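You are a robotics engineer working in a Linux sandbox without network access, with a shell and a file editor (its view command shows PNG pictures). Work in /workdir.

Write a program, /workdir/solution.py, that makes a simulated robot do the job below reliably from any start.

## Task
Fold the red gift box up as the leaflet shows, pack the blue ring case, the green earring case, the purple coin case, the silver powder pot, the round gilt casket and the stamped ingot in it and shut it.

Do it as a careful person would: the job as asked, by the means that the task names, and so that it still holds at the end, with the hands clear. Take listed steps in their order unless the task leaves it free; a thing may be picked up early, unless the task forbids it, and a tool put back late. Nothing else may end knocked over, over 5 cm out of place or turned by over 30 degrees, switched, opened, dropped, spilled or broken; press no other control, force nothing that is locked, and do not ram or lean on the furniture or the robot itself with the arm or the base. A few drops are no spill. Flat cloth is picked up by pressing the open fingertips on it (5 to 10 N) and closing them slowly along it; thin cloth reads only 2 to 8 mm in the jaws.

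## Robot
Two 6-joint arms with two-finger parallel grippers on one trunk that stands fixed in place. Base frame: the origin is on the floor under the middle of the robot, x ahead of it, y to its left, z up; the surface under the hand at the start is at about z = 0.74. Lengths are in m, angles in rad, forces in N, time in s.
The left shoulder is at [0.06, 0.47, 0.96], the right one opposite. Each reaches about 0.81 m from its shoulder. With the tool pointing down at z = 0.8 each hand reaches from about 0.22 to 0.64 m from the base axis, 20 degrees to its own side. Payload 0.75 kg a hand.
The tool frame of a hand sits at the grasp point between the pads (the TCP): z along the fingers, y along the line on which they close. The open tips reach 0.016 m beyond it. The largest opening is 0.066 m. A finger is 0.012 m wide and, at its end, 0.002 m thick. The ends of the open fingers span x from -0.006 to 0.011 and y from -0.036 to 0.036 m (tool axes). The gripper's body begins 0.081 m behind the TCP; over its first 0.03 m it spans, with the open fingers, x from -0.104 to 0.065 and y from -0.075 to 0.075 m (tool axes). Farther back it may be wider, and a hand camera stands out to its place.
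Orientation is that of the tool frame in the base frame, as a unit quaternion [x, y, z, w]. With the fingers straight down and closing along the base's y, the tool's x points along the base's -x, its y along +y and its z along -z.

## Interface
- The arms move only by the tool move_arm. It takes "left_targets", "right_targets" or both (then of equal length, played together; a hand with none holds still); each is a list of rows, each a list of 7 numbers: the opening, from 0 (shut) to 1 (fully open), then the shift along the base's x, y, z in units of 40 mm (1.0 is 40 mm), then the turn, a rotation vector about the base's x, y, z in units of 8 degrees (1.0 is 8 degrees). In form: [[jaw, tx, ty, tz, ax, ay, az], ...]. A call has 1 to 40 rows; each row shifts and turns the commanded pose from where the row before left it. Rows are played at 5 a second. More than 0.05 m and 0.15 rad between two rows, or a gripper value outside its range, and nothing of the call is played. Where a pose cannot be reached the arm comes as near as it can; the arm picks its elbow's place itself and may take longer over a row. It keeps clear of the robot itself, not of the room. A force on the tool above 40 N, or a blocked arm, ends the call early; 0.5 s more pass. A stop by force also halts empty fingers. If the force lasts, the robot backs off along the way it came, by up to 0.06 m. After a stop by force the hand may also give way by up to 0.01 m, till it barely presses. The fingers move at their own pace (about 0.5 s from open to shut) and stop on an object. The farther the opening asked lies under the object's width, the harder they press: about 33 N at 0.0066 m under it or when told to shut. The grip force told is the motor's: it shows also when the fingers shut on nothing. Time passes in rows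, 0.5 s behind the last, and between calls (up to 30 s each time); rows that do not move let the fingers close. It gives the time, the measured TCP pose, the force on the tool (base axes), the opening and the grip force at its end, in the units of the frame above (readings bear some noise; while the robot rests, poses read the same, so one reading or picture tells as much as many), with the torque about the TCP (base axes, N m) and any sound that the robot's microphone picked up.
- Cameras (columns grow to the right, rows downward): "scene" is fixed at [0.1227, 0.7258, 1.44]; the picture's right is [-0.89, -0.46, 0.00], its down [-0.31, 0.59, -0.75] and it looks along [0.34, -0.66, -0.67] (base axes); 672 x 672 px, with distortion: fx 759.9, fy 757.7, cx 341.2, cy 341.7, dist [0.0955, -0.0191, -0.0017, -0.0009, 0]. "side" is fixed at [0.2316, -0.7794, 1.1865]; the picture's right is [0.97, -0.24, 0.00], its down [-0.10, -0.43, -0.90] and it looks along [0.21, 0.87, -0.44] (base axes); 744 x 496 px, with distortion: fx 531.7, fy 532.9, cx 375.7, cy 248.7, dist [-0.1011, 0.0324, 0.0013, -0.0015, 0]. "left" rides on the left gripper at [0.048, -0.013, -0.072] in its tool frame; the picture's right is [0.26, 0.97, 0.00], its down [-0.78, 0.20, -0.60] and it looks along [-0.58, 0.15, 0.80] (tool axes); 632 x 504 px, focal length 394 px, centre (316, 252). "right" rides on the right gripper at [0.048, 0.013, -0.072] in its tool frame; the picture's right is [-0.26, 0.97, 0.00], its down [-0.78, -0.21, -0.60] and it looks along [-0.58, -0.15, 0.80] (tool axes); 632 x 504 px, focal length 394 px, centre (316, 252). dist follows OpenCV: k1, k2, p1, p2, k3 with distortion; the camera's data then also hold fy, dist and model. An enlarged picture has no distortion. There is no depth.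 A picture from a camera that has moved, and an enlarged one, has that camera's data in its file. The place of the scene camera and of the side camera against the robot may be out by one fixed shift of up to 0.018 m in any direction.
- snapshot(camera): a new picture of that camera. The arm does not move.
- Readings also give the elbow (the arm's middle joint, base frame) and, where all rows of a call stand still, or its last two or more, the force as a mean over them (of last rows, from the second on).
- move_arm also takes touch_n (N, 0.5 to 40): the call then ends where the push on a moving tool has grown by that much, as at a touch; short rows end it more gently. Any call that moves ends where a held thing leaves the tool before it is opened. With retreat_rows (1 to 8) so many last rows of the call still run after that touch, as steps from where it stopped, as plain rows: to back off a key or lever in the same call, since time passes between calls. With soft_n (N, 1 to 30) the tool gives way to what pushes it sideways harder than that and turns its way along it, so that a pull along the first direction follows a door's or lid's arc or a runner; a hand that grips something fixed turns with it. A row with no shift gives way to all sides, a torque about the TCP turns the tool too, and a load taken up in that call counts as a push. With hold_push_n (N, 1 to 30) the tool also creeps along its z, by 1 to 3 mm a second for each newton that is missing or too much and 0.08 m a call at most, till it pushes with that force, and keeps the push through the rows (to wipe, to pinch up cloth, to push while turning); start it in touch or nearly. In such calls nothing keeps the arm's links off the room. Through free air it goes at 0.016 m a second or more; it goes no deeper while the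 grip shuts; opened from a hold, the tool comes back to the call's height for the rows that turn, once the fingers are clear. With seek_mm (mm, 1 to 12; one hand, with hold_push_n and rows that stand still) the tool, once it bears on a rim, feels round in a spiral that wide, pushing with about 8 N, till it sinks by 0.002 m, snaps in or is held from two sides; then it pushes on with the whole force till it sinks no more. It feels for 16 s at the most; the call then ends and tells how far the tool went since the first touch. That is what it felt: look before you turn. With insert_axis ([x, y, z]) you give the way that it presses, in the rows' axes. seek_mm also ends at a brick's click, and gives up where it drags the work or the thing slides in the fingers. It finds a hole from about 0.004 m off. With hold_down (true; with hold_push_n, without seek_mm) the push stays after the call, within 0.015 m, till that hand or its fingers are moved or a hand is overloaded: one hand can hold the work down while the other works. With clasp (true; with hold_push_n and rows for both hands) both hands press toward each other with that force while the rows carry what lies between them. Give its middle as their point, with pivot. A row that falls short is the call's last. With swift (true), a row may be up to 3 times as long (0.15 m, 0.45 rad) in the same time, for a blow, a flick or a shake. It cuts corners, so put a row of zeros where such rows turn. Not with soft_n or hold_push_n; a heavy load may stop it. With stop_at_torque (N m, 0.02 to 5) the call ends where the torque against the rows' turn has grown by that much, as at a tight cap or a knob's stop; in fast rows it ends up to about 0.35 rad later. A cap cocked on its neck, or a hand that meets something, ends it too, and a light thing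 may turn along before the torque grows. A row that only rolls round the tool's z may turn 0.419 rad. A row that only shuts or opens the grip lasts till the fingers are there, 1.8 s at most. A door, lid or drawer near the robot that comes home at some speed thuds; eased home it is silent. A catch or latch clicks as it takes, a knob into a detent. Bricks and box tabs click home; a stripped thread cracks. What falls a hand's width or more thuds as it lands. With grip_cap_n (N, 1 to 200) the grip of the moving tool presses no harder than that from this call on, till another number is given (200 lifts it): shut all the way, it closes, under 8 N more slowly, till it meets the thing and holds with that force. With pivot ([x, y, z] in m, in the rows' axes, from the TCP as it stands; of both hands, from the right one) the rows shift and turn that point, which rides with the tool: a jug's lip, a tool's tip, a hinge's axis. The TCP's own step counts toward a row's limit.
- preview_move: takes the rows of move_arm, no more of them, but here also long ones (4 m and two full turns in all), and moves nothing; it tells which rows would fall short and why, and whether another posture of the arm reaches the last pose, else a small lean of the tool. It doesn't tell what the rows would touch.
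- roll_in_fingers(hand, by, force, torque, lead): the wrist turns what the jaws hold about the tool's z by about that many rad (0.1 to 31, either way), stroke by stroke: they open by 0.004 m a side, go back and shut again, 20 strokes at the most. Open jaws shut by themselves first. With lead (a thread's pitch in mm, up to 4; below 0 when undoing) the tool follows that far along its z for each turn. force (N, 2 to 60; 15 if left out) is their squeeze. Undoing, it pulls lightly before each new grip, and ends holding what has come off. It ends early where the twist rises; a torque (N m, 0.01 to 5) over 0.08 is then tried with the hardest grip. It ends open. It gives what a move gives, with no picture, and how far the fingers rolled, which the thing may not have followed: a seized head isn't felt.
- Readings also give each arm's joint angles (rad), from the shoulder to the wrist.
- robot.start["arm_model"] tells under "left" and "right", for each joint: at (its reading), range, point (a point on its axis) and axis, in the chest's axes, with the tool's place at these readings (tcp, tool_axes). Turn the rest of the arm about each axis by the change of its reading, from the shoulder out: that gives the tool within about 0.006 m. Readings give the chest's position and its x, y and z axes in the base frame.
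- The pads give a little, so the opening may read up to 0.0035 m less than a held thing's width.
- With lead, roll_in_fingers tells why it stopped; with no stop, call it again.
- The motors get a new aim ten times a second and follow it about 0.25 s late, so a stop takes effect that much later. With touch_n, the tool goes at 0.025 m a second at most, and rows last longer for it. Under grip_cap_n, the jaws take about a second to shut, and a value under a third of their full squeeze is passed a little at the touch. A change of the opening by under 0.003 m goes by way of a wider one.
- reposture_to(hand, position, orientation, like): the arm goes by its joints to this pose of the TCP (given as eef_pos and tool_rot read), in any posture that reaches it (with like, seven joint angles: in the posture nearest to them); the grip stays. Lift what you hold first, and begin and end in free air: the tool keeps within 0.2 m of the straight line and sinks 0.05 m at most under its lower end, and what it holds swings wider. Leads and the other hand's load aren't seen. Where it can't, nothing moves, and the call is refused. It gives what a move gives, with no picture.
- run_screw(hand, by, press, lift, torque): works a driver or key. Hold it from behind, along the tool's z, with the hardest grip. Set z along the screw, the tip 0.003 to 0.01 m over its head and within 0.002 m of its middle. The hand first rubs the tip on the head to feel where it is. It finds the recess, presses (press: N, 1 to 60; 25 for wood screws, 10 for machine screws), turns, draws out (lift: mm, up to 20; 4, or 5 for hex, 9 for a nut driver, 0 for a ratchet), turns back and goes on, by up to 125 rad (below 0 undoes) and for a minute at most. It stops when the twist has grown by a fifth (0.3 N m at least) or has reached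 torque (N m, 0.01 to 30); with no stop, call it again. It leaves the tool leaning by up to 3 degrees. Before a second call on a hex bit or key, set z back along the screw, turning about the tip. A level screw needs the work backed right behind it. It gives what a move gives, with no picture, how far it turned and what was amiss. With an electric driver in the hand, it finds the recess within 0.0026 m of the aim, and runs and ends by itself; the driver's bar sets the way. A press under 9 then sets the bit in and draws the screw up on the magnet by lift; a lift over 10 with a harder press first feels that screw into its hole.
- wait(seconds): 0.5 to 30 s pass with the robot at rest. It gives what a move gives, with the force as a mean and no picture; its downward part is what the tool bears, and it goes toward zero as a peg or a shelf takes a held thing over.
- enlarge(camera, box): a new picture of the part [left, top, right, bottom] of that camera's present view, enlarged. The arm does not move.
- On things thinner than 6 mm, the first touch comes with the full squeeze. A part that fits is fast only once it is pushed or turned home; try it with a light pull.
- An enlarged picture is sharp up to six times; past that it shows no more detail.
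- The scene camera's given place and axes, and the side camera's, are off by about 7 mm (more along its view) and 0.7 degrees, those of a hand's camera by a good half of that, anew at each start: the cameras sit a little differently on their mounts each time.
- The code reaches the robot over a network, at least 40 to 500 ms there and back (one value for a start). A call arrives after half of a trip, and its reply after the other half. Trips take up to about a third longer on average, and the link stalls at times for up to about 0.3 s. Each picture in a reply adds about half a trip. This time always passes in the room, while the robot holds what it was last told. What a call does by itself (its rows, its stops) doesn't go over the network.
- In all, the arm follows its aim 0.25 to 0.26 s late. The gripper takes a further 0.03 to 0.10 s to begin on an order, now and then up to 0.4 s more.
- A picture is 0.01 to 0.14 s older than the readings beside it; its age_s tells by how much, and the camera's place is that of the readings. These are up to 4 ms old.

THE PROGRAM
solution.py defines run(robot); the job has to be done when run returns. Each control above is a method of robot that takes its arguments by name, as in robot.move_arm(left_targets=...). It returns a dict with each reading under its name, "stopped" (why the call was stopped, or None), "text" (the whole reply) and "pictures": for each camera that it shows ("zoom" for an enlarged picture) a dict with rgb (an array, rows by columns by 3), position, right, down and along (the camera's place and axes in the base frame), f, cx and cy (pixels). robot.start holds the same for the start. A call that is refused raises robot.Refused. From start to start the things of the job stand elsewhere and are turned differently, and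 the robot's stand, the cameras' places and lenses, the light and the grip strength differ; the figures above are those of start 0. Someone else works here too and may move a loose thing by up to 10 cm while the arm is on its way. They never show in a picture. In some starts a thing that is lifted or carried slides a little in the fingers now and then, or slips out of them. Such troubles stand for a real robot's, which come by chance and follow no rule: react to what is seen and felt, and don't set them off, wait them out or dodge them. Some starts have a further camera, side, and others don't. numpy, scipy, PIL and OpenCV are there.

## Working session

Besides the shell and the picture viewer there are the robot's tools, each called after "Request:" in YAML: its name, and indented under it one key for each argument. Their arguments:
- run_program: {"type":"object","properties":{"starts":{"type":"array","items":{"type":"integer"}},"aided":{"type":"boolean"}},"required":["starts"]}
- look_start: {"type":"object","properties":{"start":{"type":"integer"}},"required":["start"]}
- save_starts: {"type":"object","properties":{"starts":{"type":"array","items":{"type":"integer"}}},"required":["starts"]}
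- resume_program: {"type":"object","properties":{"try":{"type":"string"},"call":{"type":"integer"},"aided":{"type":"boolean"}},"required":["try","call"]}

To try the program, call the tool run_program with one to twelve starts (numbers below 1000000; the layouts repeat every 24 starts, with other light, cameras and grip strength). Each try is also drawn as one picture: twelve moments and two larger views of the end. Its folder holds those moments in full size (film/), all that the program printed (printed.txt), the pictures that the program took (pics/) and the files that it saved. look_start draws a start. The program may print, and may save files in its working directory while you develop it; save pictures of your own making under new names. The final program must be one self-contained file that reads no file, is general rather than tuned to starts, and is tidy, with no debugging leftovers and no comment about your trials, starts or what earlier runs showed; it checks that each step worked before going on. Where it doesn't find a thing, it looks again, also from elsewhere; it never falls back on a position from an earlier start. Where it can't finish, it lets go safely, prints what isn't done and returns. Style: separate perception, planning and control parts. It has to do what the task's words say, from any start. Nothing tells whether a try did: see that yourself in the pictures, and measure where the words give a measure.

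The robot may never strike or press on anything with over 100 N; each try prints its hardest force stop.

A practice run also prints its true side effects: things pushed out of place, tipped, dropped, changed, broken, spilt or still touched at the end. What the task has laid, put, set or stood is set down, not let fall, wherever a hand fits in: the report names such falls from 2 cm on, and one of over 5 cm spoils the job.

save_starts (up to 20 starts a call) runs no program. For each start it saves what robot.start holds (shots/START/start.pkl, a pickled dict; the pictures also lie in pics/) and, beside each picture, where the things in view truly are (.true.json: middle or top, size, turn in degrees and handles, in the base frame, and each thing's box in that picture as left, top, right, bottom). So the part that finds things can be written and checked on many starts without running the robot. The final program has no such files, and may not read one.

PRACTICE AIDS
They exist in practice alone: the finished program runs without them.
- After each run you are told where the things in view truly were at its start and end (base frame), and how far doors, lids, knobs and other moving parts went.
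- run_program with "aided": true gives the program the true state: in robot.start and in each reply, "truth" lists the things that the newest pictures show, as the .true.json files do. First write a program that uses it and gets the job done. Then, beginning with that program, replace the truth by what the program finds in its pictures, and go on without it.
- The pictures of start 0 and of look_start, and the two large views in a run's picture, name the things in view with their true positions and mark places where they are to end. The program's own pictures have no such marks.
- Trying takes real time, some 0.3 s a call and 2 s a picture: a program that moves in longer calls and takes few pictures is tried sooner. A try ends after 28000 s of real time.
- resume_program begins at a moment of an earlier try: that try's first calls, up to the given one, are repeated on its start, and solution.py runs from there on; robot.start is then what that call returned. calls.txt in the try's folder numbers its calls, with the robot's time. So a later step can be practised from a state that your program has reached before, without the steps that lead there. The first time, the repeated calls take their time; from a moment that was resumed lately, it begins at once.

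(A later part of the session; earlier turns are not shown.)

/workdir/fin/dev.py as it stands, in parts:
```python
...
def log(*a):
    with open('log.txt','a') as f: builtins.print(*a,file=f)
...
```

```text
truly, parts that move: red gift box inner wall turns from 90 (shut) to 0 (open) degrees: -0 at the start, -0 to 78.8 on the way, 18.9 at the end; red gift box wall top turns from 90 (shut) to 0 (open) degrees: -0 at the start, -3.9 to 13 on the way, -0.3 at the end; red gift box left front ear turns from 90 (shut) to 0 (open) degrees: -0 at the start, -27.9 to 157 on the way, 86.6 at the end; red gift box front wall turns from 90 (shut) to 0 (open) degrees: -0 at the start, -1 to 25.7 on the way, 5.1 at the end; red gift box left back ear turns from 90 (shut) to 0 (open) degrees: 0 at the start, -27.9 to 156.2 on the way, 87.2 at the end; red gift box left lid wing turns from 90 (shut) to 0 (open) degrees: 0 at the start, 0 to 0.2 on the way, 0.1 at the end; red gift box left side turns from 90 (shut) to 0 (open) degrees: 0 at the start, 0 to 146.6 on the way, 85.2 at the end; red gift box back wall turns from 90 (shut) to 0 (open) degrees: -0 at the start, -2.6 to 1 on the way, 0.1 at the end
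TROUBLE the tabs of the inner wall do not take
TROUBLE the tabs of the inner wall do not take
Stopped: the tabs of the inner wall do not take. Not done: fold the front wall and lock its tabs; fold the lid's wings and flap; pack the blue ring case; pack the green earring case; pack the purple coin case; pack the silver powder pot; pack the round gilt casket; pack the stamped ingot; shut the lid

start 39: the program ran to its end; ended at 1812 s after 958 calls; force stops 1, the hardest at 40 N; side effects: none; picture: runs/028_start39/film.png
truly, at the start (base frame, m): red gift box middle [0.455, -0.056, 0.741], turned 7.0 degrees; blue ring case middle [0.408, 0.312, 0.75], turned -145.0 degrees; red gift box inside top [0.455, -0.054, 0.743], turned 7.0 degrees; green earring case middle [0.582, 0.318, 0.749], turned 104.0 degrees; purple coin case middle [0.587, -0.371, 0.748], turned -107.0 degrees; silver powder pot middle [0.501, 0.351, 0.75], turned -116.0 degrees; round gilt casket middle [0.34, -0.392, 0.75], turned -68.0 degrees; stamped ingot middle [0.43, -0.294, 0.748], turned -88.0 degrees; red gift box left lid wing middle [0.323, 0.112, 0.741], turned to 0.0 degrees (shut 90.0, open 0.0); red gift box left back ear middle [0.324, 0.021, 0.741], turned to 0.0 degrees (shut 90.0, open 0.0); red gift box lid middle [0.432, 0.123, 0.741], turned to -0.0 degrees (shut 90.0, open 0.0); red gift box back wall middle [0.443, 0.036, 0.741], turned to -0.0 degrees (shut 90.0, open 0.0); red gift box lid flap middle [0.422, 0.205, 0.741], turned to 0.0 degrees (shut 90.0, open 0.0); red gift box left side middle [0.336, -0.071, 0.741], turned to 0.0 degrees (shut 90.0, open 0.0); red gift box left front ear middle [0.347, -0.165, 0.741], turned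 to -0.0 degrees (shut 90.0, open 0.0); red gift box right lid wing middle [0.541, 0.139, 0.741], turned to 0.0 degrees (shut 90.0, open 0.0)
truly, at the end (base frame, m): red gift box middle [0.418, -0.056, 0.741], turned 2.0 degrees; blue ring case middle [0.439, 0.461, 0.75], turned -90.0 degrees; red gift box inside top [0.418, -0.054, 0.743], turned 2.0 degrees; green earring case middle [0.582, 0.318, 0.749], turned 104.0 degrees; purple coin case middle [0.587, -0.371, 0.748], turned -107.0 degrees; silver powder pot middle [0.54, 0.422, 0.75], turned -101.0 degrees; round gilt casket middle [0.34, -0.392, 0.75], turned -68.0 degrees; stamped ingot middle [0.436, -0.374, 0.748], turned 179.0 degrees; red gift box lid flap middle [0.41, 0.207, 0.742], turned to 0.1 degrees (shut 90.0, open 0.0); red gift box inner wall middle [0.42, -0.142, 0.801], turned to 78.1 degrees (shut 90.0, open 0.0); red gift box wall top middle [0.42, -0.156, 0.781], turned to 1.8 degrees (shut 90.0, open 0.0); red gift box left front ear middle [0.351, -0.124, 0.766], turned to 89.1 degrees (shut 90.0, open 0.0); red gift box front wall middle [0.42, -0.14, 0.76], turned to 51.9 degrees (shut 90.0, open 0.0); red gift box left lid wing middle [0.303, 0.124, 0.742], turned to 0.1 degrees (shut 90.0, open 0.0); red gift box lid middle [0.413, 0.124, 0.742], turned to -0.3 degrees (shut 90.0, open 0.0); red gift box right front ear middle [0.488, -0.12, 0.767], turned to 88.6 degrees (shut 90.0, open 0.0)
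truly, parts that move: red gift box left lid wing turns from 90 (shut) to 0 (open) degrees: 0 at the start, 0 to 0.3 on the way, 0.1 at the end; red gift box left back ear turns from 90 (shut) to 0 (open) degrees: 0 at the start, -31.4 to 155.1 on the way, 87.4 at the end; red gift box lid turns from 90 (shut) to 0 (open) degrees: -0 at the start, -0.5 to 2.3 on the way, -0.3 at the end; red gift box back wall turns from 90 (shut) to 0 (open) degrees: -0 at the start, -2.7 to 5.6 on the way, 0.2 at the end; red gift box lid flap turns from 90 (shut) to 0 (open) degrees: 0 at the start, 0 to 0.2 on the way, 0.1 at the end; red gift box left side turns from 90 (shut) to 0 (open) degrees: 0 at the start, 0 to 149.4 on the way, 87.2 at the end; red gift box left front ear turns from 90 (shut) to 0 (open) degrees: -0 at the start, -30.9 to 157.3 on the way, 89.1 at the end; red gift box right lid wing turns from 90 (shut) to 0 (open) degrees: 0 at the start, 0 to 0.3 on the way, 0.1 at the end
TROUBLE the tabs of the inner wall do not take
TROUBLE the tabs of the inner wall do not take
Stopped: the tabs of the inner wall do not take. Not done: fold the front wall and lock its tabs; fold the lid's wings and flap; pack the blue ring case; pack the green earring case; pack the purple coin case; pack the silver powder pot; pack the round gilt casket; pack the stamped ingot; shut the lid

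start 7: the program ran to its end; ended at 1662 s after 894 calls; force stops 0; side effects: none; picture: runs/028_start7/film.png
truly, at the start (base frame, m): red gift box middle [0.461, -0.071, 0.741], turned 20.0 degrees; blue ring case middle [0.376, 0.277, 0.75], turned 25.0 degrees; red gift box inside top [0.461, -0.07, 0.743], turned 20.0 degrees; green earring case middle [0.388, 0.411, 0.749], turned 104.0 degrees; purple coin case middle [0.389, -0.418, 0.748], turned 140.0 degrees; silver powder pot middle [0.541, 0.375, 0.75], turned 177.0 degrees; round gilt casket middle [0.318, -0.286, 0.75], turned -151.0 degrees; stamped ingot middle [0.638, -0.411, 0.748], turned -142.0 degrees; red gift box left front ear middle [0.38, -0.201, 0.741], turned to -0.0 degrees (shut 90.0, open 0.0); red gift box left lid wing middle [0.296, 0.064, 0.741], turned to 0.0 degrees (shut 90.0, open 0.0); red gift box lid middle [0.4, 0.098, 0.741], turned to -0.0 degrees (shut 90.0, open 0.0); red gift box lid flap middle [0.372, 0.176, 0.741], turned to 0.0 degrees (shut 90.0, open 0.0); red gift box left side middle [0.348, -0.112, 0.741], turned to 0.0 degrees (shut 90.0, open 0.0); red gift box back wall middle [0.43, 0.016, 0.741], turned to -0.0 degrees (shut 90.0, open 0.0); red gift box left back ear middle [0.317, -0.025, 0.741], turned to 0.0 degrees (shut 90.0, open 0.0); red gift box front wall middle [0.493, -0.159, 0.741], turned to -0.0 degrees (shut 90.0, open 0.0)
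truly, at the end (base frame, m): red gift box middle [0.416, -0.053, 0.741], turned 0.0 degrees; blue ring case middle [0.47, 0.42, 0.75], turned 91.0 degrees; red gift box inside top [0.416, -0.051, 0.743], turned 0.0 degrees; green earring case middle [0.388, 0.411, 0.749], turned 104.0 degrees; purple coin case middle [0.389, -0.418, 0.748], turned 140.0 degrees; silver powder pot middle [0.541, 0.375, 0.75], turned 177.0 degrees; round gilt casket middle [0.318, -0.286, 0.75], turned -151.0 degrees; stamped ingot middle [0.638, -0.411, 0.748], turned -142.0 degrees; red gift box lid flap middle [0.415, 0.211, 0.742], turned to 0.1 degrees (shut 90.0, open 0.0); red gift box wall top middle [0.416, -0.151, 0.782], turned to 33.6 degrees (shut 90.0, open 0.0); red gift box inner wall middle [0.416, -0.129, 0.793], turned to 76.1 degrees (shut 90.0, open 0.0); red gift box left front ear middle [0.348, -0.119, 0.766], turned to 88.9 degrees (shut 90.0, open 0.0); red gift box front wall middle [0.416, -0.136, 0.76], turned to 52.1 degrees (shut 90.0, open 0.0); red gift box left lid wing middle [0.305, 0.13, 0.742], turned to 0.2 degrees (shut 90.0, open 0.0); red gift box lid middle [0.415, 0.128, 0.742], turned to -0.2 degrees (shut 90.0, open 0.0); red gift box right front ear middle [0.484, -0.119, 0.766], turned to 87.5 degrees (shut 90.0, open 0.0)
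truly, parts that move: red gift box left front ear turns from 90 (shut) to 0 (open) degrees: -0 at the start, -35.1 to 156.9 on the way, 88.9 at the end; red gift box left lid wing turns from 90 (shut) to 0 (open) degrees: 0 at the start, 0 to 0.5 on the way, 0.2 at the end; red gift box lid turns from 90 (shut) to 0 (open) degrees: -0 at the start, -0.6 to 2.5 on the way, -0.2 at the end; red gift box lid flap turns from 90 (shut) to 0 (open) degrees: 0 at the start, 0 to 0.3 on the way, 0.1 at the end; red gift box left side turns from 90 (shut) to 0 (open) degrees: 0 at the start, 0 to 150.1 on the way, 88.6 at the end; red gift box back wall turns from 90 (shut) to 0 (open) degrees: -0 at the start, -1.8 to 6.5 on the way, 0.2 at the end; red gift box left back ear turns from 90 (shut) to 0 (open) degrees: 0 at the start, -35.5 to 156 on the way, 87.8 at the end; red gift box front wall turns from 90 (shut) to 0 (open) degrees: -0 at the start, -0.8 to 90.7 on the way, 52.1 at the end
TROUBLE the tabs of the inner wall do not take
TROUBLE the tabs of the inner wall do not take
Stopped: the tabs of the inner wall do not take. Not done: fold the front wall and lock its tabs; fold the lid's wings and flap; pack the blue ring case; pack the green earring case; pack the purple coin case; pack the silver powder pot; pack the round gilt casket; pack the stamped ingot; shut the lid

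start 21: the program ran to its end; ended at 1463 s after 712 calls; force stops 0; side effects: none; picture: runs/028_start21/film.png
truly, at the start (base frame, m): red gift box middle [0.431, -0.061, 0.741], turned 13.0 degrees; blue ring case middle [0.557, 0.42, 0.75], turned -50.0 degrees; red gift box inside top [0.43, -0.059, 0.743], turned 13.0 degrees; green earring case middle [0.448, 0.379, 0.749], turned 89.0 degrees; purple coin case middle [0.598, -0.258, 0.748], turned 3.0 degrees; silver powder pot middle [0.364, 0.348, 0.75], turned -38.0 degrees; round gilt casket middle [0.47, -0.443, 0.75], turned 73.0 degrees; stamped ingot middle [0.722, -0.223, 0.748], turned 47.0 degrees; red gift box left lid wing middle [0.282, 0.093, 0.741], turned to 0.0 degrees (shut 90.0, open 0.0); red gift box lid middle [0.39, 0.115, 0.741], turned to -0.0 degrees (shut 90.0, open 0.0); red gift box lid flap middle [0.371, 0.196, 0.741], turned to 0.0 degrees (shut 90.0, open 0.0); blue work t-shirt middle [0.399, -0.809, 0.79]; red gift box back wall middle [0.41, 0.03, 0.741], turned to -0.0 degrees (shut 90.0, open 0.0); red gift box left back ear middle [0.293, 0.002, 0.741], turned to 0.0 degrees (shut 90.0, open 0.0); red gift box right lid wing middle [0.496, 0.142, 0.741], turned to 0.0 degrees (shut 90.0, open 0.0); red gift box right back ear middle [0.527, 0.056, 0.741], turned to 0.0 degrees (shut 90.0, open 0.0)
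truly, at the end (base frame, m): red gift box middle [0.407, -0.025, 0.741], turned -1.0 degrees; blue ring case middle [0.457, 0.002, 0.753], turned -92.0 degrees; red gift box inside top [0.407, -0.024, 0.743], turned -1.0 degrees; green earring case middle [0.408, 0.006, 0.752], turned 89.0 degrees; purple coin case middle [0.458, -0.05, 0.751], turned 89.0 degrees; silver powder pot middle [0.354, 0.001, 0.753], turned -113.0 degrees; round gilt casket middle [0.36, -0.048, 0.753], turned 163.0 degrees; red gift box wall top middle [0.406, -0.092, 0.789], turned to 83.4 degrees (shut 90.0, open 0.0); red gift box left front ear middle [0.338, -0.09, 0.765], turned to 89.6 degrees (shut 90.0, open 0.0); red gift box front wall middle [0.406, -0.095, 0.765], turned to 89.4 degrees (shut 90.0, open 0.0); red gift box inner wall middle [0.406, -0.088, 0.766], turned to 95.6 degrees (shut 90.0, open 0.0); red gift box lid flap middle [0.406, -0.083, 0.77], turned to 87.1 degrees (shut 90.0, open 0.0); wooden cloth tray middle [0.455, -0.605, 0.75], turned 0.0 degrees; red gift box right front ear middle [0.474, -0.093, 0.765], turned to 89.6 degrees (shut 90.0, open 0.0); red gift box left back ear middle [0.338, 0.042, 0.765], turned to 89.5 degrees (shut 90.0, open 0.0); red gift box back wall middle [0.409, 0.045, 0.765], turned to 87.3 degrees (shut 90.0, open 0.0)
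truly, parts that move: red gift box left lid wing turns from 90 (shut) to 0 (open) degrees: 0 at the start, 0 to 161.1 on the way, 92 at the end; red gift box lid turns from 90 (shut) to 0 (open) degrees: -0 at the start, -0.2 to 92.4 on the way, 92.4 at the end; red gift box lid flap turns from 90 (shut) to 0 (open) degrees: 0 at the start, 0 to 109.8 on the way, 87.1 at the end; red gift box back wall turns from 90 (shut) to 0 (open) degrees: -0 at the start, -2 to 90.5 on the way, 87.3 at the end; red gift box left back ear turns from 90 (shut) to 0 (open) degrees: 0 at the start, -34.9 to 156.8 on the way, 89.5 at the end; red gift box right lid wing turns from 90 (shut) to 0 (open) degrees: 0 at the start, 0 to 168.9 on the way, 96.5 at the end; red gift box right back ear turns from 90 (shut) to 0 (open) degrees: 0 at the start, -40.7 to 154.3 on the way, 89.3 at the end; red gift box left front ear turns from 90 (shut) to 0 (open) degrees: -0 at the start, -34.9 to 157.4 on the way, 89.6 at the end
The box is folded, packed and shut.

start 22: the program ran to its end; ended at 1333 s after 648 calls; force stops 1, the hardest at 40 N; side effects: none; picture: runs/028_start22/film.png
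truly, at the start (base frame, m): red gift box middle [0.485, 0.01, 0.741], turned -6.0 degrees; blue ring case middle [0.434, 0.335, 0.75], turned 71.0 degrees; red gift box inside top [0.485, 0.011, 0.743], turned -6.0 degrees; green earring case middle [0.543, 0.362, 0.749], turned 65.0 degrees; purple coin case middle [0.647, -0.347, 0.748], turned 69.0 degrees; silver powder pot middle [0.593, 0.436, 0.75], turned -65.0 degrees; round gilt casket middle [0.442, -0.201, 0.75], turned 111.0 degrees; stamped ingot middle [0.531, -0.297, 0.748], turned 152.0 degrees; red gift box left front ear middle [0.355, -0.072, 0.741], turned to -0.0 degrees (shut 90.0, open 0.0); red gift box left side middle [0.366, 0.023, 0.741], turned to 0.0 degrees (shut 90.0, open 0.0); red gift box wall top middle [0.472, -0.109, 0.741], turned to -0.0 degrees (shut 90.0, open 0.0); red gift box inner wall middle [0.469, -0.136, 0.741], turned to -0.0 degrees (shut 90.0, open 0.0); red gift box front wall middle [0.475, -0.083, 0.741], turned to -0.0 degrees (shut 90.0, open 0.0); red gift box left lid wing middle [0.396, 0.204, 0.741], turned to 0.0 degrees (shut 90.0, open 0.0); red gift box left back ear middle [0.376, 0.114, 0.741], turned to 0.0 degrees (shut 90.0, open 0.0); red gift box lid middle [0.505, 0.189, 0.741], turned to -0.0 degrees (shut 90.0, open 0.0)
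truly, at the end (base frame, m): red gift box middle [0.413, -0.007, 0.741], turned 0.0 degrees; blue ring case middle [0.462, 0.016, 0.753], turned 1.0 degrees; red gift box inside top [0.413, -0.005, 0.743], turned 0.0 degrees; green earring case middle [0.414, 0.024, 0.752], turned -91.0 degrees; purple coin case middle [0.463, -0.028, 0.751], turned -180.0 degrees; silver powder pot middle [0.361, 0.017, 0.753], turned -155.0 degrees; round gilt casket middle [0.364, -0.03, 0.753], turned -174.0 degrees; stamped ingot middle [0.413, -0.028, 0.751], turned -91.0 degrees; wooden cloth tray middle [0.505, -0.555, 0.75], turned 0.0 degrees; red gift box wall top middle [0.413, -0.073, 0.789], turned to 82.1 degrees (shut 90.0, open 0.0); red gift box left front ear middle [0.345, -0.073, 0.765], turned to 89.6 degrees (shut 90.0, open 0.0); red gift box left back ear middle [0.343, 0.059, 0.765], turned to 89.6 degrees (shut 90.0, open 0.0); red gift box front wall middle [0.413, -0.076, 0.765], turned to 89.4 degrees (shut 90.0, open 0.0); red gift box back wall middle [0.413, 0.063, 0.765], turned to 87.4 degrees (shut 90.0, open 0.0); red gift box inner wall middle [0.413, -0.069, 0.766], turned to 96.9 degrees (shut 90.0, open 0.0); red gift box lid flap middle [0.413, -0.065, 0.768], turned to 86.3 degrees (shut 90.0, open 0.0)
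truly, parts that move: red gift box left front ear turns from 90 (shut) to 0 (open) degrees: -0 at the start, -28.2 to 156.7 on the way, 89.6 at the end; red gift box left side turns from 90 (shut) to 0 (open) degrees: 0 at the start, 0 to 147 on the way, 89.3 at the end; red gift box wall top turns from 90 (shut) to 0 (open) degrees: -0 at the start, -0.3 to 107.2 on the way, 82.1 at the end; red gift box inner wall turns from 90 (shut) to 0 (open) degrees: -0 at the start, -0 to 110.1 on the way, 96.9 at the end; red gift box front wall turns from 90 (shut) to 0 (open) degrees: -0 at the start, -0.7 to 90.6 on the way, 89.4 at the end; red gift box left lid wing turns from 90 (shut) to 0 (open) degrees: 0 at the start, 0 to 156.5 on the way, 89.6 at the end; red gift box left back ear turns from 90 (shut) to 0 (open) degrees: 0 at the start, -28.1 to 155.6 on the way, 89.6 at the end; red gift box lid turns from 90 (shut) to 0 (open) degrees: -0 at the start, -0.4 to 93.3 on the way, 93.3 at the end
The box is folded, packed and shut.

start 33: the program ran to its end; ended at 1596 s after 655 calls; force stops 0; side effects: none; picture: runs/028_start33/film.png
truly, at the start (base frame, m): red gift box middle [0.419, -0.042, 0.741], turned 7.0 degrees; blue ring case middle [0.664, 0.365, 0.75], turned -158.0 degrees; red gift box inside top [0.419, -0.04, 0.743], turned 7.0 degrees; green earring case middle [0.483, 0.416, 0.749], turned 84.0 degrees; purple coin case middle [0.399, -0.418, 0.748], turned 163.0 degrees; silver powder pot middle [0.416, 0.374, 0.75], turned -161.0 degrees; round gilt casket middle [0.571, -0.289, 0.75], turned -100.0 degrees; stamped ingot middle [0.46, -0.252, 0.748], turned 50.0 degrees; red gift box left lid wing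 middle [0.289, 0.127, 0.741], turned to 0.0 degrees (shut 90.0, open 0.0); red gift box lid middle [0.398, 0.137, 0.741], turned to -0.0 degrees (shut 90.0, open 0.0); red gift box lid flap middle [0.389, 0.22, 0.741], turned to 0.0 degrees (shut 90.0, open 0.0); red gift box left front ear middle [0.311, -0.15, 0.741], turned to -0.0 degrees (shut 90.0, open 0.0); red gift box left back ear middle [0.289, 0.036, 0.741], turned to 0.0 degrees (shut 90.0, open 0.0); red gift box back wall middle [0.408, 0.05, 0.741], turned to -0.0 degrees (shut 90.0, open 0.0); red gift box left side middle [0.3, -0.056, 0.741], turned to 0.0 degrees (shut 90.0, open 0.0); red gift box front wall middle [0.43, -0.134, 0.741], turned to -0.0 degrees (shut 90.0, open 0.0)
truly, at the end (base frame, m): red gift box middle [0.413, -0.015, 0.741], turned 1.0 degrees; blue ring case middle [0.464, 0.012, 0.753], turned 91.0 degrees; red gift box inside top [0.413, -0.013, 0.743], turned 1.0 degrees; green earring case middle [0.412, 0.019, 0.752], turned 91.0 degrees; purple coin case middle [0.462, -0.031, 0.751], turned -88.0 degrees; silver powder pot middle [0.361, 0.011, 0.753], turned 138.0 degrees; round gilt casket middle [0.363, -0.04, 0.753], turned -25.0 degrees; stamped ingot middle [0.414, -0.038, 0.751], turned 90.0 degrees; red gift box wall top middle [0.414, -0.081, 0.789], turned to 86.2 degrees (shut 90.0, open 0.0); red gift box left front ear middle [0.346, -0.081, 0.765], turned to 89.6 degrees (shut 90.0, open 0.0); red gift box front wall middle [0.414, -0.084, 0.765], turned to 89.4 degrees (shut 90.0, open 0.0); red gift box inner wall middle [0.414, -0.077, 0.766], turned to 92.9 degrees (shut 90.0, open 0.0); wooden cloth tray middle [0.455, -0.605, 0.75], turned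 0.0 degrees; red gift box lid flap middle [0.414, -0.072, 0.768], turned to 86.6 degrees (shut 90.0, open 0.0); red gift box left back ear middle [0.342, 0.051, 0.765], turned to 89.4 degrees (shut 90.0, open 0.0); red gift box right front ear middle [0.482, -0.08, 0.765], turned to 89.6 degrees (shut 90.0, open 0.0)
truly, parts that move: red gift box left lid wing turns from 90 (shut) to 0 (open) degrees: 0 at the start, 0 to 159.5 on the way, 91.6 at the end; red gift box lid turns from 90 (shut) to 0 (open) degrees: -0 at the start, -0.5 to 93 on the way, 93 at the end; red gift box lid flap turns from 90 (shut) to 0 (open) degrees: 0 at the start, 0 to 111.5 on the way, 86.6 at the end; red gift box left front ear turns from 90 (shut) to 0 (open) degrees: -0 at the start, -27.9 to 157.9 on the way, 89.6 at the end; red gift box left back ear turns from 90 (shut) to 0 (open) degrees: 0 at the start, -27.9 to 155.7 on the way, 89.4 at the end; red gift box back wall turns from 90 (shut) to 0 (open) degrees: -0 at the start, -1 to 90.5 on the way, 87.4 at the end; red gift box left side turns from 90 (shut) to 0 (open) degrees: 0 at the start, 0 to 146.6 on the way, 89.2 at the end; red gift box front wall turns from 90 (shut) to 0 (open) degrees: -0 at the start, -2.4 to 90.7 on the way, 89.4 at the end
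The box is folded, packed and shut.

start 31: the program ran to its end; ended at 1431 s after 625 calls; force stops 1, the hardest at 40 N; side effects: none; picture: runs/028_start31/film.png
truly, at the start (base frame, m): red gift box middle [0.461, -0.071, 0.741], turned 20.0 degrees; blue ring case middle [0.376, 0.277, 0.75], turned 25.0 degrees; red gift box inside top [0.461, -0.07, 0.743], turned 20.0 degrees; green earring case middle [0.388, 0.411, 0.749], turned 104.0 degrees; purple coin case middle [0.389, -0.418, 0.748], turned 140.0 degrees; silver powder pot middle [0.541, 0.375, 0.75], turned 177.0 degrees; round gilt casket middle [0.318, -0.286, 0.75], turned -151.0 degrees; stamped ingot middle [0.638, -0.411, 0.748], turned -142.0 degrees; red gift box left lid wing middle [0.296, 0.064, 0.741], turned to 0.0 degrees (shut 90.0, open 0.0); red gift box lid middle [0.4, 0.098, 0.741], turned to -0.0 degrees (shut 90.0, open 0.0); red gift box lid flap middle [0.372, 0.176, 0.741], turned to 0.0 degrees (shut 90.0, open 0.0); red gift box left front ear middle [0.38, -0.201, 0.741], turned to -0.0 degrees (shut 90.0, open 0.0); red gift box back wall middle [0.43, 0.016, 0.741], turned to -0.0 degrees (shut 90.0, open 0.0); red gift box left back ear middle [0.317, -0.025, 0.741], turned to 0.0 degrees (shut 90.0, open 0.0); red gift box left side middle [0.348, -0.112, 0.741], turned to 0.0 degrees (shut 90.0, open 0.0); red gift box right lid wing middle [0.503, 0.138, 0.741], turned to 0.0 degrees (shut 90.0, open 0.0)
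truly, at the end (base frame, m): red gift box middle [0.413, -0.023, 0.741], turned -1.0 degrees; blue ring case middle [0.463, 0.003, 0.753], turned -1.0 degrees; red gift box inside top [0.414, -0.021, 0.743], turned -1.0 degrees; green earring case middle [0.413, 0.009, 0.752], turned 89.0 degrees; purple coin case middle [0.463, -0.047, 0.751], turned 178.0 degrees; silver powder pot middle [0.362, 0.006, 0.753], turned 101.0 degrees; round gilt casket middle [0.362, -0.044, 0.753], turned -92.0 degrees; stamped ingot middle [0.411, -0.044, 0.751], turned -92.0 degrees; red gift box wall top middle [0.412, -0.089, 0.789], turned to 82.0 degrees (shut 90.0, open 0.0); red gift box left front ear middle [0.345, -0.087, 0.765], turned to 89.6 degrees (shut 90.0, open 0.0); red gift box front wall middle [0.412, -0.092, 0.765], turned to 89.4 degrees (shut 90.0, open 0.0); red gift box inner wall middle [0.412, -0.085, 0.766], turned to 97.0 degrees (shut 90.0, open 0.0); red gift box lid flap middle [0.412, -0.08, 0.767], turned to 86.0 degrees (shut 90.0, open 0.0); red gift box right front ear middle [0.48, -0.09, 0.765], turned to 89.6 degrees (shut 90.0, open 0.0); red gift box left back ear middle [0.344, 0.044, 0.765], turned to 89.6 degrees (shut 90.0, open 0.0); red gift box back wall middle [0.415, 0.047, 0.765], turned to 87.4 degrees (shut 90.0, open 0.0)
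truly, parts that move: red gift box left lid wing turns from 90 (shut) to 0 (open) degrees: 0 at the start, 0 to 164.1 on the way, 94.8 at the end; red gift box lid turns from 90 (shut) to 0 (open) degrees: -0 at the start, -0.3 to 93.6 on the way, 93.6 at the end; red gift box lid flap turns from 90 (shut) to 0 (open) degrees: 0 at the start, 0 to 113.9 on the way, 86 at the end; red gift box left front ear turns from 90 (shut) to 0 (open) degrees: -0 at the start, -27.9 to 156.7 on the way, 89.6 at the end; red gift box back wall turns from 90 (shut) to 0 (open) degrees: -0 at the start, -1.7 to 90.5 on the way, 87.4 at the end; red gift box left back ear turns from 90 (shut) to 0 (open) degrees: 0 at the start, -28.1 to 156.4 on the way, 89.6 at the end; red gift box left side turns from 90 (shut) to 0 (open) degrees: 0 at the start, 0 to 148.6 on the way, 89.4 at the end; red gift box right lid wing turns from 90 (shut) to 0 (open) degrees: 0 at the start, 0 to 168.3 on the way, 96.5 at the end
The box is folded, packed and shut.
```

```bash
cd /workdir; cat > fr.sh <<'E'
#!/bin/bash
# fr.sh RUN START : front wall story
f=/workdir/runs/$1_start$2/log.txt; n=$(grep -n "crease ('inner'" $f | head -1 | cut -d: -f1); m=$(grep -n "crease ('wing-'\|== end" $f | head -1 | cut -d: -f1)
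sed -n "$n,${m}p" $f | grep "^==\|look\|clicks\|click" | grep -v "look.* l ok" | sed -e 's/ s[+-]=[0-9]*//g; s/ [bf]e[+-]=[0-9]*//g; s/ B\[[^]]*\],[-0-9]*,t0$//; s/look [a-z_]*:[0-9]* //; s/ [0-9.]*s B\[[^]]*\]//; s/ m[0-9]*,[0-9]*//; s/ t=[0-9]*//; s/front=/f/g; s/inner=/i/g; s/top=/t/g; s/ [0-9]*\/[0-9]*//g; s/== //' | tr '\n' ';' | cut -c1-${3:-1100}; echo
E
chmod +x fr.sh; for s in 24 26 29 32 35 38 39 7 33; do echo "--$s"; ./fr.sh 028 $s; done
```

```text
--24
crease ('inner', (24, 0));#291 r ok |;prise right lean4 rest-1;#300 r ok t4 i11 | i14 t2;prise right lean8 rest15;#307 r ok t5 i23 | i28;#317 r ok t5 i24 | i28;flatten_inner_wall ;#322 r ok t4 i9 | i14;bend_top ;#350 r ok f13 t56 i20 | i14 t63;roll_inner_wall ;squeeze_front ;#379   TEXT heard: click, click;#390 r ok f90 t60 i60 | f89 i98 t81;seat_tabs ;   clicks 1;#399 r ok f90 t60 i60 | f89 i96 t83;crease ('wing-', (90, 164));

--26
crease ('inner', (24, 0));#302 r ok |;prise right lean4 rest-1;#312 r ok t4 i14 | i17;prise right lean6 rest17;#319 r ok t5 i25 | i30;#329 r ok t5 i25 | i30;flatten_inner_wall ;#334 r ok t4 i10 | i15;bend_top ;#359 r ok f3 t9 i8 | i18;#363 r ok f2 t-2 i23 | f5 i18;crease ('inner', (14, 0));#371 r ok f3 t-2 i22 | i18;bend_top ;#389 r ok f11 t29 i12 | i40 t3;#393 r ok f8 t10 i37 | f11 i40 t3;crease ('inner', (14, 0));#401 r ok f8 t8 i38 | i40 t3;flatten_inner_wall ;#406 r ok f5 t4 i14 | i16;bend_top ;#424 r ok f10 t28 i12 | i40 t3;#428 r ok f8 t6 i40 | f10 i40 t3;crease ('inner', (14, 0));#436 r ok f8 t5 i40 | i39 t3;flatten_inner_wall ;#441 r ok f5 t4 i13 | i17;bend_top ;#457 r FAIL f16 t25 i8 | i34;#457 r ok f5 t31 i11 | i34;#463 r ok f7 t8 i32 | f10 i34 t3;crease ('inner', (14, 0));carry [ 0.405 -0.06   0.   ];#480 r ok f7 t7 i33 | i34 t3;flatten_inner_wall ;#485 r ok f5 t4 i14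 | i17;bend_top ;#514 r ok f18 t49 i18 | i19 t52;roll_inner_wall ;squeeze_front ;#543   TEXT heard: click, click;#554 r ok f90 t68 i66 | f90 i99 t80;seat_tabs ;   clicks 1;#563 r ok f90 t61 i60 | f90 i99 t80;c

--29
crease ('inner', (24, 0));#251 r ok |;prise right lean4 rest-0;#259 r ok t4 i17 | i21;prise right lean4 rest21;#266 r ok t6 i34 | i37;#274 r ok f-2 t5 i34 | i36;flatten_inner_wall ;#279 r ok t4 i12 | i16;bend_top ;#304 r ok f-2 t17 i9 | i22;#308 r ok t10 i15 | i22;crease ('inner', (14, 0));#316 r ok f-2 t7 i20 | i22;flatten_inner_wall ;#321 r ok t4 i11 | i14;bend_top ;#339 r ok f7 t30 i12 | i42 t3;#343 r ok f4 t10 i37 | f7 i42 t3;crease ('inner', (14, 0));#351 r ok f3 t10 i38 | i42 t3;flatten_inner_wall ;#356 r ok f3 t4 i13 | i17;bend_top ;#383 r ok f3 t11 i9 | i18;#387 r ok f2 t6 i16 | f5 i18;crease ('inner', (14, 0));#395 r ok f2 t5 i17 | i18;bend_top ;#413 r ok t55 i19 | i62 t3;roll_inner_wall ;squeeze_front ;#466 r ok f50 t28 i47 | f51 i73 t2;#474 r FAIL f50 t13 i65 | i73 t2;#474 r FAIL f50 t13 i65 | i73 t2;#476 r ok f49 t11 i66 |;roll_inner_wall ;#503 r ok f51 t32 i43 | f52 i73 t2;#511 r FAIL f51 t8 i69 | i73 t2;#511 r FAIL f51 t9 i69 | i73 t2;#513 r ok f50 t8 i69 |;roll_inner_wall ;squeeze_front ;#561 r ok f52 t44 i46 | f52 i80 t12;withdraw ;search 6;clear ;#586 r FAIL f52 t48 

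--32
crease ('inner', (24, 0));#324 r ok |;prise right lean4 rest-1;#333 r ok t4 i16 | i19 t2;prise right lean8 rest20;#340 r ok t6 i36 | i38 t4;#348 r ok t5 i36 | i38 t4;flatten_inner_wall ;#353 r ok t4 i11 | i14 t2;bend_top ;#379 r ok t15 i10 | i21 t2;#383 r ok t9 i17 | f2 i21 t2;crease ('inner', (14, 0));#391 r ok t9 i17 | i21 t2;flatten_inner_wall ;#396 r ok f2 t4 i11 | i14;bend_top ;#423 r ok t12 i9 | i19 t2;#427 r ok t4 i18 | f3 i19 t2;crease ('inner', (14, 0));#435 r ok t4 i19 | i19 t2;bend_top ;#460 r ok f3 t11 i9 | i18;#464 r ok f2 t5 i18 | f4 i18;crease ('inner', (14, 0));#472 r ok f2 t4 i19 | i18 t2;bend_top ;#497 r ok f3 t14 i8 | i18;#501 r ok f4 t5 i17 | f6 i18;crease ('inner', (14, 0));#509 r ok f4 t6 i16 | i18;bend_top ;#539 r ok f20 t49 i18 | i16 t54;roll_inner_wall ;squeeze_front ;#567   TEXT heard: click, click;#577 r ok f90 t61 i60 | f90 i99 t80;seat_tabs ;   clicks 1;#586 r ok f90 t68 i66 | f90 i99 t80;crease ('wing-', (90, 164));

--35
crease ('inner', (24, 0));#298 r ok |;prise right lean6 rest-1;#306 r ok t4 i16 | i20;prise right lean10 rest20;#313 r ok t6 i35 | i38 t2;#321 r ok t5 i35 | i38 t2;bend_top ;#346 r ok f-3 t20 i11 | i29;#350 r ok f-3 t10 i23 | i29;crease ('inner', (14, 0));#358 r ok f-3 t10 i23 | i29;flatten_inner_wall ;#363 r ok t4 i12 | i16;bend_top ;#390 r ok f-2 t13 i9 | i20;#394 r ok f-2 i22 | i20;crease ('inner', (14, 0));#402 r ok f-2 i23 | i20;bend_top ;#430 r ok f-3 t19 i10 | i26;#434 r ok f-2 t4 i25 | i26;crease ('inner', (14, 0));#442 r ok f-2 t2 i27 | i26;flatten_inner_wall ;#447 r ok t4 i11 | i15;bend_top ;#475 r ok t16 i9 | i23;#479 r ok t2 i24 | f2 i23;crease ('inner', (14, 0));#487 r ok i25 | i23;flatten_inner_wall ;#492 r ok t4 i10 | i15;bend_top ;#520 r ok f2 t10 i9 | i19;#524 r ok t3 i19 | f3 i19;crease ('inner', (14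, 0));#532 r ok t3 i19 | i19;bend_top ;#550 r ok f-2 t55 i19 | i62 t3;roll_inner_wall ;#576 r FAIL f50 t50 i59 | f51 i67;#576 r ok f49 t8 i61 | f51 i67;withdraw ;search 6;clear ;#598 r FAIL f50 t5 i67 | i67;#598 r FAIL f50 t4 i67 | i67;#600 r ok f49 t4 i66 |;roll_inner_w

--38
crease ('inner', (24, 0));#245 r ok |;prise right lean6 rest-1;#253 r ok t4 i16 | i20;prise right lean6 rest20;#260 r ok t6 i33 | i38;#268 r ok t5 i33 | i38;bend_top ;#293 r ok f-3 t20 i10 | i28;#297 r ok f-2 t8 i23 | i28;crease ('inner', (14, 0));#305 r ok f-3 t11 i21 | i28;flatten_inner_wall ;#310 r ok t4 i12 | i16;bend_top ;#335 r ok t16 i9 | i23;#339 r ok t9 i18 | f2 i23;crease ('inner', (14, 0));#347 r ok t9 i18 | i23;flatten_inner_wall ;#352 r ok f2 t4 i11 | i15;bend_top ;#380 r ok f2 t12 i8 | i19;#384 r ok f3 t5 i16 | f4 i19;crease ('inner', (14, 0));#392 r ok f2 t4 i18 | i19;bend_top ;#417 r ok f3 t11 i8 | i19;#421 r ok f3 t4 i18 | f5 i19;crease ('inner', (14, 0));#429 r ok f2 t2 i20 | i19;bend_top ;#447 r ok f10 t31 i12 | i44 t3;#451 r ok f6 t15 i36 | f10 i44 t3;crease ('inner', (14, 0));#459 r ok f6 t13 i38 | i44 t2;flatten_inner_wall ;#464 r ok f4 t4 i16 | i19;bend_top ;#489 r ok f3 t15 i8 | i20;#493 r ok f3 t5 i18 | f5 i20;withdraw ;search 6;clear ;crease ('inner', (14, 0));#515 r ok f3 t4 i19 | i20;flatten_inner_wall ;#520 r ok f4 t4 i14 | i17;bend_top ;#548 r ok f2 t17 

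--39
crease ('inner', (24, 0));#284 r ok |;prise right lean4 rest-1;#292 r ok t4 i16 | i19;prise right lean8 rest20;#299 r ok t6 i35 | i37 t3;#307 r ok t6 i35 | i37 t3;bend_top ;#335 r ok f-3 t21 i11 | i28;#339 r ok f-3 t4 i28 | i28;crease ('inner', (14, 0));#347 r ok f-3 t2 i31 | i28;flatten_inner_wall ;#352 r ok t4 i13 | i15;bend_top ;#370 r ok f-2 t56 i20 | i64 t3;roll_inner_wall ;#398 r ok f51 t30 i39 | f52 i66 t2;#406 r FAIL f50 t6 i66 | i66 t2;#406 r FAIL f50 t7 i65 | i66 t2;#408 r ok f50 t8 i62 |;roll_inner_wall ;squeeze_front ;#460 r ok f51 t29 i42 | f52 i69 t2;#468 r FAIL f51 t12 i62 | i69 t2;#468 r FAIL f51 t12 i62 | i69 t2;#470 r ok f50 t10 i64 |;roll_inner_wall ;squeeze_front ;#522 r ok f51 t32 i44 | f52 i74 t2;#530 r FAIL f51 t21 i58 | i73 t2;#530 r FAIL f51 t21 i58 | i73 t2;#532 r ok f51 t21 i57 |;roll_inner_wall ;squeeze_front ;#580 r ok f52 t34 i45 | f52 i76 t4;#588 r FAIL f52 t25 i56 | i76 t4;#588 r FAIL f52 t25 i56 | i76 t4;#590 r ok f51 t25 i56 |;roll_inner_wall ;squeeze_front ;#638 r ok f52 t43 i37 | f52 i76 t3;withdraw ;search 6;clear ;#660 r FAIL f52 t44 i37 | i76 t3

--7
crease ('inner', (24, 0));#248 r ok |;prise right lean4 rest-1;#257 r ok t4 i16 | i19 t2;prise right lean6 rest20;#264 r ok t6 i36 | i37 t4;#272 r ok t5 i36 | i37 t4;bend_top ;#297 r ok f-3 t22 i11 | i28 t2;#301 r ok f-4 t15 i20 | i28 t2;crease ('inner', (14, 0));#309 r ok f-4 t17 i17 | i28 t2;flatten_inner_wall ;#314 r ok t4 i12 | i14 t2;bend_top ;#342 r ok t14 i9 | i20 t2;#346 r ok t5 i21 | f2 i20 t2;crease ('inner', (14, 0));#354 r ok t6 i20 | i20 t2;flatten_inner_wall ;#359 r ok t4 i12 | i13 t2;bend_top ;#387 r ok t13 i9 | i19 t2;#391 r ok t7 i19 | f3 i19 t2;crease ('inner', (14, 0));#399 r ok t8 i17 | i19 t2;flatten_inner_wall ;#404 r ok f2 t4 i11 | i13 t2;bend_top ;#430 r ok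 f2 t11 i8 | i16 t2;#434 r ok t2 i20 | f4 i16 t2;crease ('inner', (14, 0));#442 r ok f2 t2 i20 | i16 t2;bend_top ;#461 r FAIL f10 t23 i8 | i24 t4;#461 r ok f4 t23 i9 | i24 t4;#467 r ok f4 t9 i24 | f8 i24 t4;crease ('inner', (14, 0));#475 r ok f5 t8 i24 | i24 t4;flatten_inner_wall ;#480 r ok f3 t4 i13 | i14 t2;bend_top ;#506 r ok f2 t18 i9 | i20 t2;#510 r ok f2 t8 i20 | f6 i20 t2;withdraw ;search 6;clear ;cre

--33
crease ('inner', (14,));#247 r ok |;prise right lean4 rest-1;#256 r ok t4 i16 | i20;#264 r ok t4 i16 | i20;bend_top ;#292 r ok f13 t59 i20 | i16 t62;roll_inner_wall ;#320 r ok f52 t39 i50 | f52 i21 t62;#328 r FAIL f52 t41 i46 | i21 t62;#328 r FAIL f51 t41 i46 | i21 t62;#330 r ok f51 t40 i48 |;roll_inner_wall ;squeeze_front ;#362   TEXT heard: click, click;#372 r ok f90 t61 i60 | f90 i98 t81;seat_tabs ;   clicks 1;#381 r ok f90 t61 i60 | f89 i93 t86;crease ('wing-', (90, 164));
```

```bash
cd /workdir; cat > bt.sh <<'E'
#!/bin/bash
# bt.sh RUN START which [lines]
f=/workdir/runs/$1_start$2/log.txt; n=$(grep -n "== bend_top" $f | sed -n "$3p" | cut -d: -f1)
sed -n "$((n+1)),$((n+${4:-24}))p" $f | sed -e 's/ s[+-]=[0-9]*//g; s/ [bf]e[+-]=[0-9]*//g; s/ B\[[^]]*\],[-0-9]*,t0$//; s/bend_top:[0-9]*\([0-9]\) r/\1/; s/front=/f/g; s/inner=/i/g; s/top=/t/g; s/^#[0-9]* //' | cut -c1-110
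E
chmod +x bt.sh; for a in "29 1" "32 1" "32 5" "24 1"; do echo "-- $a"; ./bt.sh 028 $a 22; done
```

```text
-- 29 1
5 at[1 -132 25] e[1.2 -0.8 0.3] F[-6 -4 5] o55.9 | i20 t2
5 at[-2 -132 39] e[-1.6 -0.9 -1.2] F[8 4 -7] o49.9 | f4 i29 t4
5 at[2 -128 59] e[1.8 -1.1 -1.4] F[-0 -0 -8] o40.0 | f12 i39 t7
5 at[-1 -113 79] e[-0.9 2.8 3.4] F[-1 -0 -6] o30.5 | i25
6 at[0 -119 67] e[0.3 -0.7 0.8] F[-7 -4 3] o22.4 | i25
6 at[1 -114 57] e[0.5 -0.4 -0.0] F[-6 -4 4] o22.4 | i25
6 at[0 -109 48] e[0.2 0.2 0.0] F[-6 -4 3] o22.4 | i25
6 at[-0 -107 44] e[-0.3 0.3 0.6] F[2 1 4] o22.4 | i25
6 at[0 -103 38] e[0.0 -0.1 -0.3] F[-5 -2 4] o11.2 | i25
6 at[0 -100 35] e[0.2 0.9 0.5] F[-5 -3 4] o11.2 | i25
7 at[-1 -100 35] e[-1.2 0.0 -0.5] F[-7 -4 3] o0.0 | i25
7 at[-1 -104 31] e[-1.4 -0.7 -1.7] F[-0 -1 -6] o0.0 | i25
7 at[0 -106 32] e[0.2 -0.0 1.2] F[-8 -5 2] o0.0 | i25
7 at[1 -110 26] e[1.4 -1.1 -0.2] F[-8 -6 2] o0.0 | i25
7 at[-0 -110 24] e[-0.5 1.0 1.2] F[-8 -7 3] o0.0 | i25
7 at[1 -114 19] e[1.2 -0.8 -0.2] F[-8 -7 2] o0.0 | i25
7 at[-1 -114 16] e[-0.8 0.3 0.9] F[-8 -9 3] o0.0 | i25
7 at[0 -115 13] e[0.4 -0.8 0.6] F[-8 -10 2] o0.0 | i25
7 at[-0 -114 10] e[-0.3 -0.2 -0.1] F[-9 -12 3] o0.0 | i25
7 at[-1 -114 8] e[-0.5 0.4 -0.2] F[-10 -13 3] o0.0 | i25
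8 at[-0 -113 9] e[0.4 0.3 0.1] F[-8 -11 3] o0.0 | i25
0 at[1 -118 121] e[0.6 -1.1 -0.9] F[-0 0 -5] o65.8 | i22
-- 32 1
5 at[6 -131 26] e[1.2 0.1 1.0] F[-7 -4 4] o56.3 | i20 t4
5 at[5 -131 40] e[-0.1 0.3 -1.2] F[9 3 -9] o50.0 | f5 i28 t6
5 at[7 -130 60] e[1.8 -2.4 -0.6] F[-1 -0 -8] o40.8 | f12 i38 t8
5 at[9 -110 83] e[3.7 5.8 6.8] F[1 -0 -6] o30.4 | f2 i24 t3
6 at[7 -119 67] e[1.9 0.0 1.1] F[-6 -4 2] o22.5 | f2 i24 t3
6 at[6 -114 58] e[1.2 -0.0 0.4] F[-6 -4 3] o22.5 | f2 i24 t3
6 at[5 -109 49] e[0.4 1.2 0.6] F[-5 -3 4] o22.5 | f2 i24 t3
6 at[5 -107 44] e[0.3 -0.1 0.3] F[-7 -3 3] o22.5 | f2 i24 t3
6 at[6 -103 39] e[1.1 0.4 1.0] F[-3 -2 3] o11.4 | f2 i24 t3
6 at[3 -103 33] e[-2.2 -1.2 -2.0] F[1 1 4] o11.4 | f2 i24 t3
6 at[5 -101 35] e[0.1 0.3 0.0] F[-3 -1 -5] o11.4 | f2 i24 t3
7 at[6 -101 36] e[0.8 0.4 0.7] F[-4 -1 -3] o0.0 | f2 i24 t3
7 at[4 -103 31] e[-0.6 0.6 -1.5] F[-0 0 -6] o0.0 | f2 i24 t3
7 at[6 -107 32] e[0.8 -0.9 1.2] F[-8 -5 2] o0.0 | f2 i24 t3
7 at[6 -109 28] e[1.1 -0.5 0.9] F[-8 -7 2] o0.0 | f2 i24 t3
7 at[5 -112 23] e[0.4 -0.9 0.0] F[-8 -7 2] o0.0 | f2 i24 t3
7 at[5 -113 20] e[-0.2 -0.2 0.7] F[-8 -8 3] o0.0 | f2 i24 t3
7 at[4 -113 15] e[-0.5 0.5 0.3] F[-8 -8 3] o0.0 | f2 i24 t3
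7 at[5 -114 13] e[0.5 0.2 0.7] F[-8 -10 2] o0.0 | f2 i24 t3
7 at[5 -114 11] e[-0.2 -0.4 0.4] F[-10 -13 3] o0.0 | f2 i24 t3
7 at[5 -114 9] e[-0.0 -0.3 0.0] F[-10 -13 5] o0.0 | f2 i24 t3
8 at[6 -114 9] e[0.6 0.2 0.3] F[-4 -5 2] o0.0 | f2 i24 t3
-- 32 5
5 at[5 -131 25] e[0.4 -0.0 0.5] F[-6 -4 4] o56.2 | f6 i18
5 at[4 -132 39] e[-0.5 -0.0 -2.1] F[7 4 -7] o49.9 | f10 i20 t3
5 at[6 -129 60] e[1.1 -1.8 -0.3] F[-0 -1 -8] o39.8 | f18 i30 t6
5 at[5 -117 76] e[-0.1 -1.1 -0.6] F[1 -2 -8] o30.9 | f26 i43 t10
6 at[7 -121 68] e[2.4 -1.5 1.9] F[-8 -6 3] o22.0 | f21 i48 t10
6 at[7 -119 50] e[1.8 -5.0 -7.9] F[-7 -8 4] o22.2 | f16 i52 t11
6 at[7 -111 50] e[2.1 -1.0 1.6] F[-3 -7 7] o22.2 | f17 i66 t14
6 at[8 -109 44] e[3.5 -1.9 0.3] F[-8 -10 6] o22.5 | f24 i60 t14
  TEXT stopped in row 2 (right hand): the held thing left the tool; the commanded pose is now the measured one
6 at[10 -114 35] e[4.9 -10.2 -3.0] F[-4 -9 -1] o12.7 | f28 i32 t7
6 at[4 -90 43] e[-1.2 11.3 8.3] F[-1 -8 2] o11.7 | f57 i13
  TEXT stopped in row 1 (right hand): the held thing left the tool; the commanded pose is now the measured one
6 at[2 -95 38] e[-2.8 6.5 2.4] F[5 -2 0] o10.9 | f49 i16 t3
6 at[1 -95 37] e[-3.8 6.6 2.1] F[-8 -6 3] o10.8 | f48 i16 t3
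6 at[2 -99 36] e[-2.8 2.1 0.5] F[2 0 2] o10.7 | f44 i16 t3
7 at[2 -101 35] e[0.2 -1.4 -1.0] F[1 -2 4] o2.8 | f46 i10 t5
7 at[3 -100 34] e[-2.4 3.5 1.5] F[-7 -4 -0] o2.8 | f46 i10 t13
7 at[3 -102 33] e[-2.0 3.9 2.5] F[-13 -8 6] o2.3 | f43 i12 t23
7 at[4 -109 26] e[-1.5 -0.2 -1.2] F[-14 -7 7] o2.3 | f30 i13 t45
7 at[5 -110 24] e[0.4 1.2 0.6] F[-13 -8 6] o2.3 | f27 i14 t56
7 at[6 -112 21] e[0.7 1.0 1.7] F[-12 -7 5] o2.5 | f23 i17 t66
7 at[6 -113 17] e[1.0 0.5 1.5] F[-11 -7 8] o2.7 | f17 i22 t76
-- 24 1
5 at[8 -133 26] e[3.1 -1.3 1.3] F[-5 -3 5] o55.7 | i19 t3
5 at[5 -134 38] e[0.1 -2.2 -3.1] F[6 2 -10] o50.3 | f6 i23 t4
5 at[6 -129 59] e[1.4 -1.3 -1.7] F[1 -1 -9] o40.2 | f15 i34 t8
5 at[6 -117 78] e[1.5 -1.3 1.3] F[0 -1 -9] o30.3 | f30 i35 t9
6 at[7 -121 70] e[2.3 -1.8 3.9] F[-7 -7 3] o23.0 | f27 i39 t9
6 at[5 -119 48] e[-0.0 -4.9 -10.0] F[-6 -6 5] o23.0 | f22 i38 t8
6 at[7 -111 49] e[1.5 -1.7 0.7] F[-4 -8 5] o23.2 | f30 i38 t9
6 at[10 -109 44] e[4.9 -1.4 0.2] F[-9 -11 6] o23.3 | f33 i32 t9
6 at[5 -102 38] e[-0.5 1.9 0.2] F[3 -3 2] o11.6 | f45 i18 t3
6 at[3 -99 35] e[-1.9 2.2 0.1] F[-7 -7 4] o11.7 | f45 i18 t3
6 at[3 -100 35] e[-1.9 1.6 -0.7] F[9 2 -6] o11.6 | f44 i18 t3
6 at[3 -100 35] e[-2.2 1.9 -0.1] F[-1 -3 -6] o11.7 | f45 i18 t3
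6 at[4 -100 35] e[-1.0 1.9 0.2] F[-0 -2 -6] o11.7 | f45 i18 t3
7 at[5 -99 36] e[0.7 0.2 0.6] F[-1 -2 -1] o2.7 | f50 i8 t2
7 at[5 -99 37] e[-0.4 5.1 3.6] F[1 -0 -4] o2.7 | f52 i8 t9
7 at[5 -100 36] e[-0.2 5.7 5.2] F[-6 -4 6] o2.9 | f50 i10 t19
7 at[5 -110 26] e[-0.1 -1.3 -0.7] F[-8 -5 6] o3.9 | f32 i11 t46
7 at[5 -112 23] e[-0.1 -0.9 -0.0] F[-8 -5 7] o3.9 | f27 i10 t62
7 at[5 -115 17] e[-0.0 -2.6 -1.6] F[-9 -8 7] o2.6 | f18 i9 t79
7 at[5 -115 16] e[-0.0 -1.5 1.2] F[-10 -10 8] o2.4 | f17 i9 t88
7 at[5 -116 13] e[-0.3 -2.2 0.7] F[-11 -12 10] o2.3 | f12 i11 t99
7 at[5 -117 11] e[0.1 -2.7 0.7] F[-15 -15 12] o2.2 | f8 i19 t106
```

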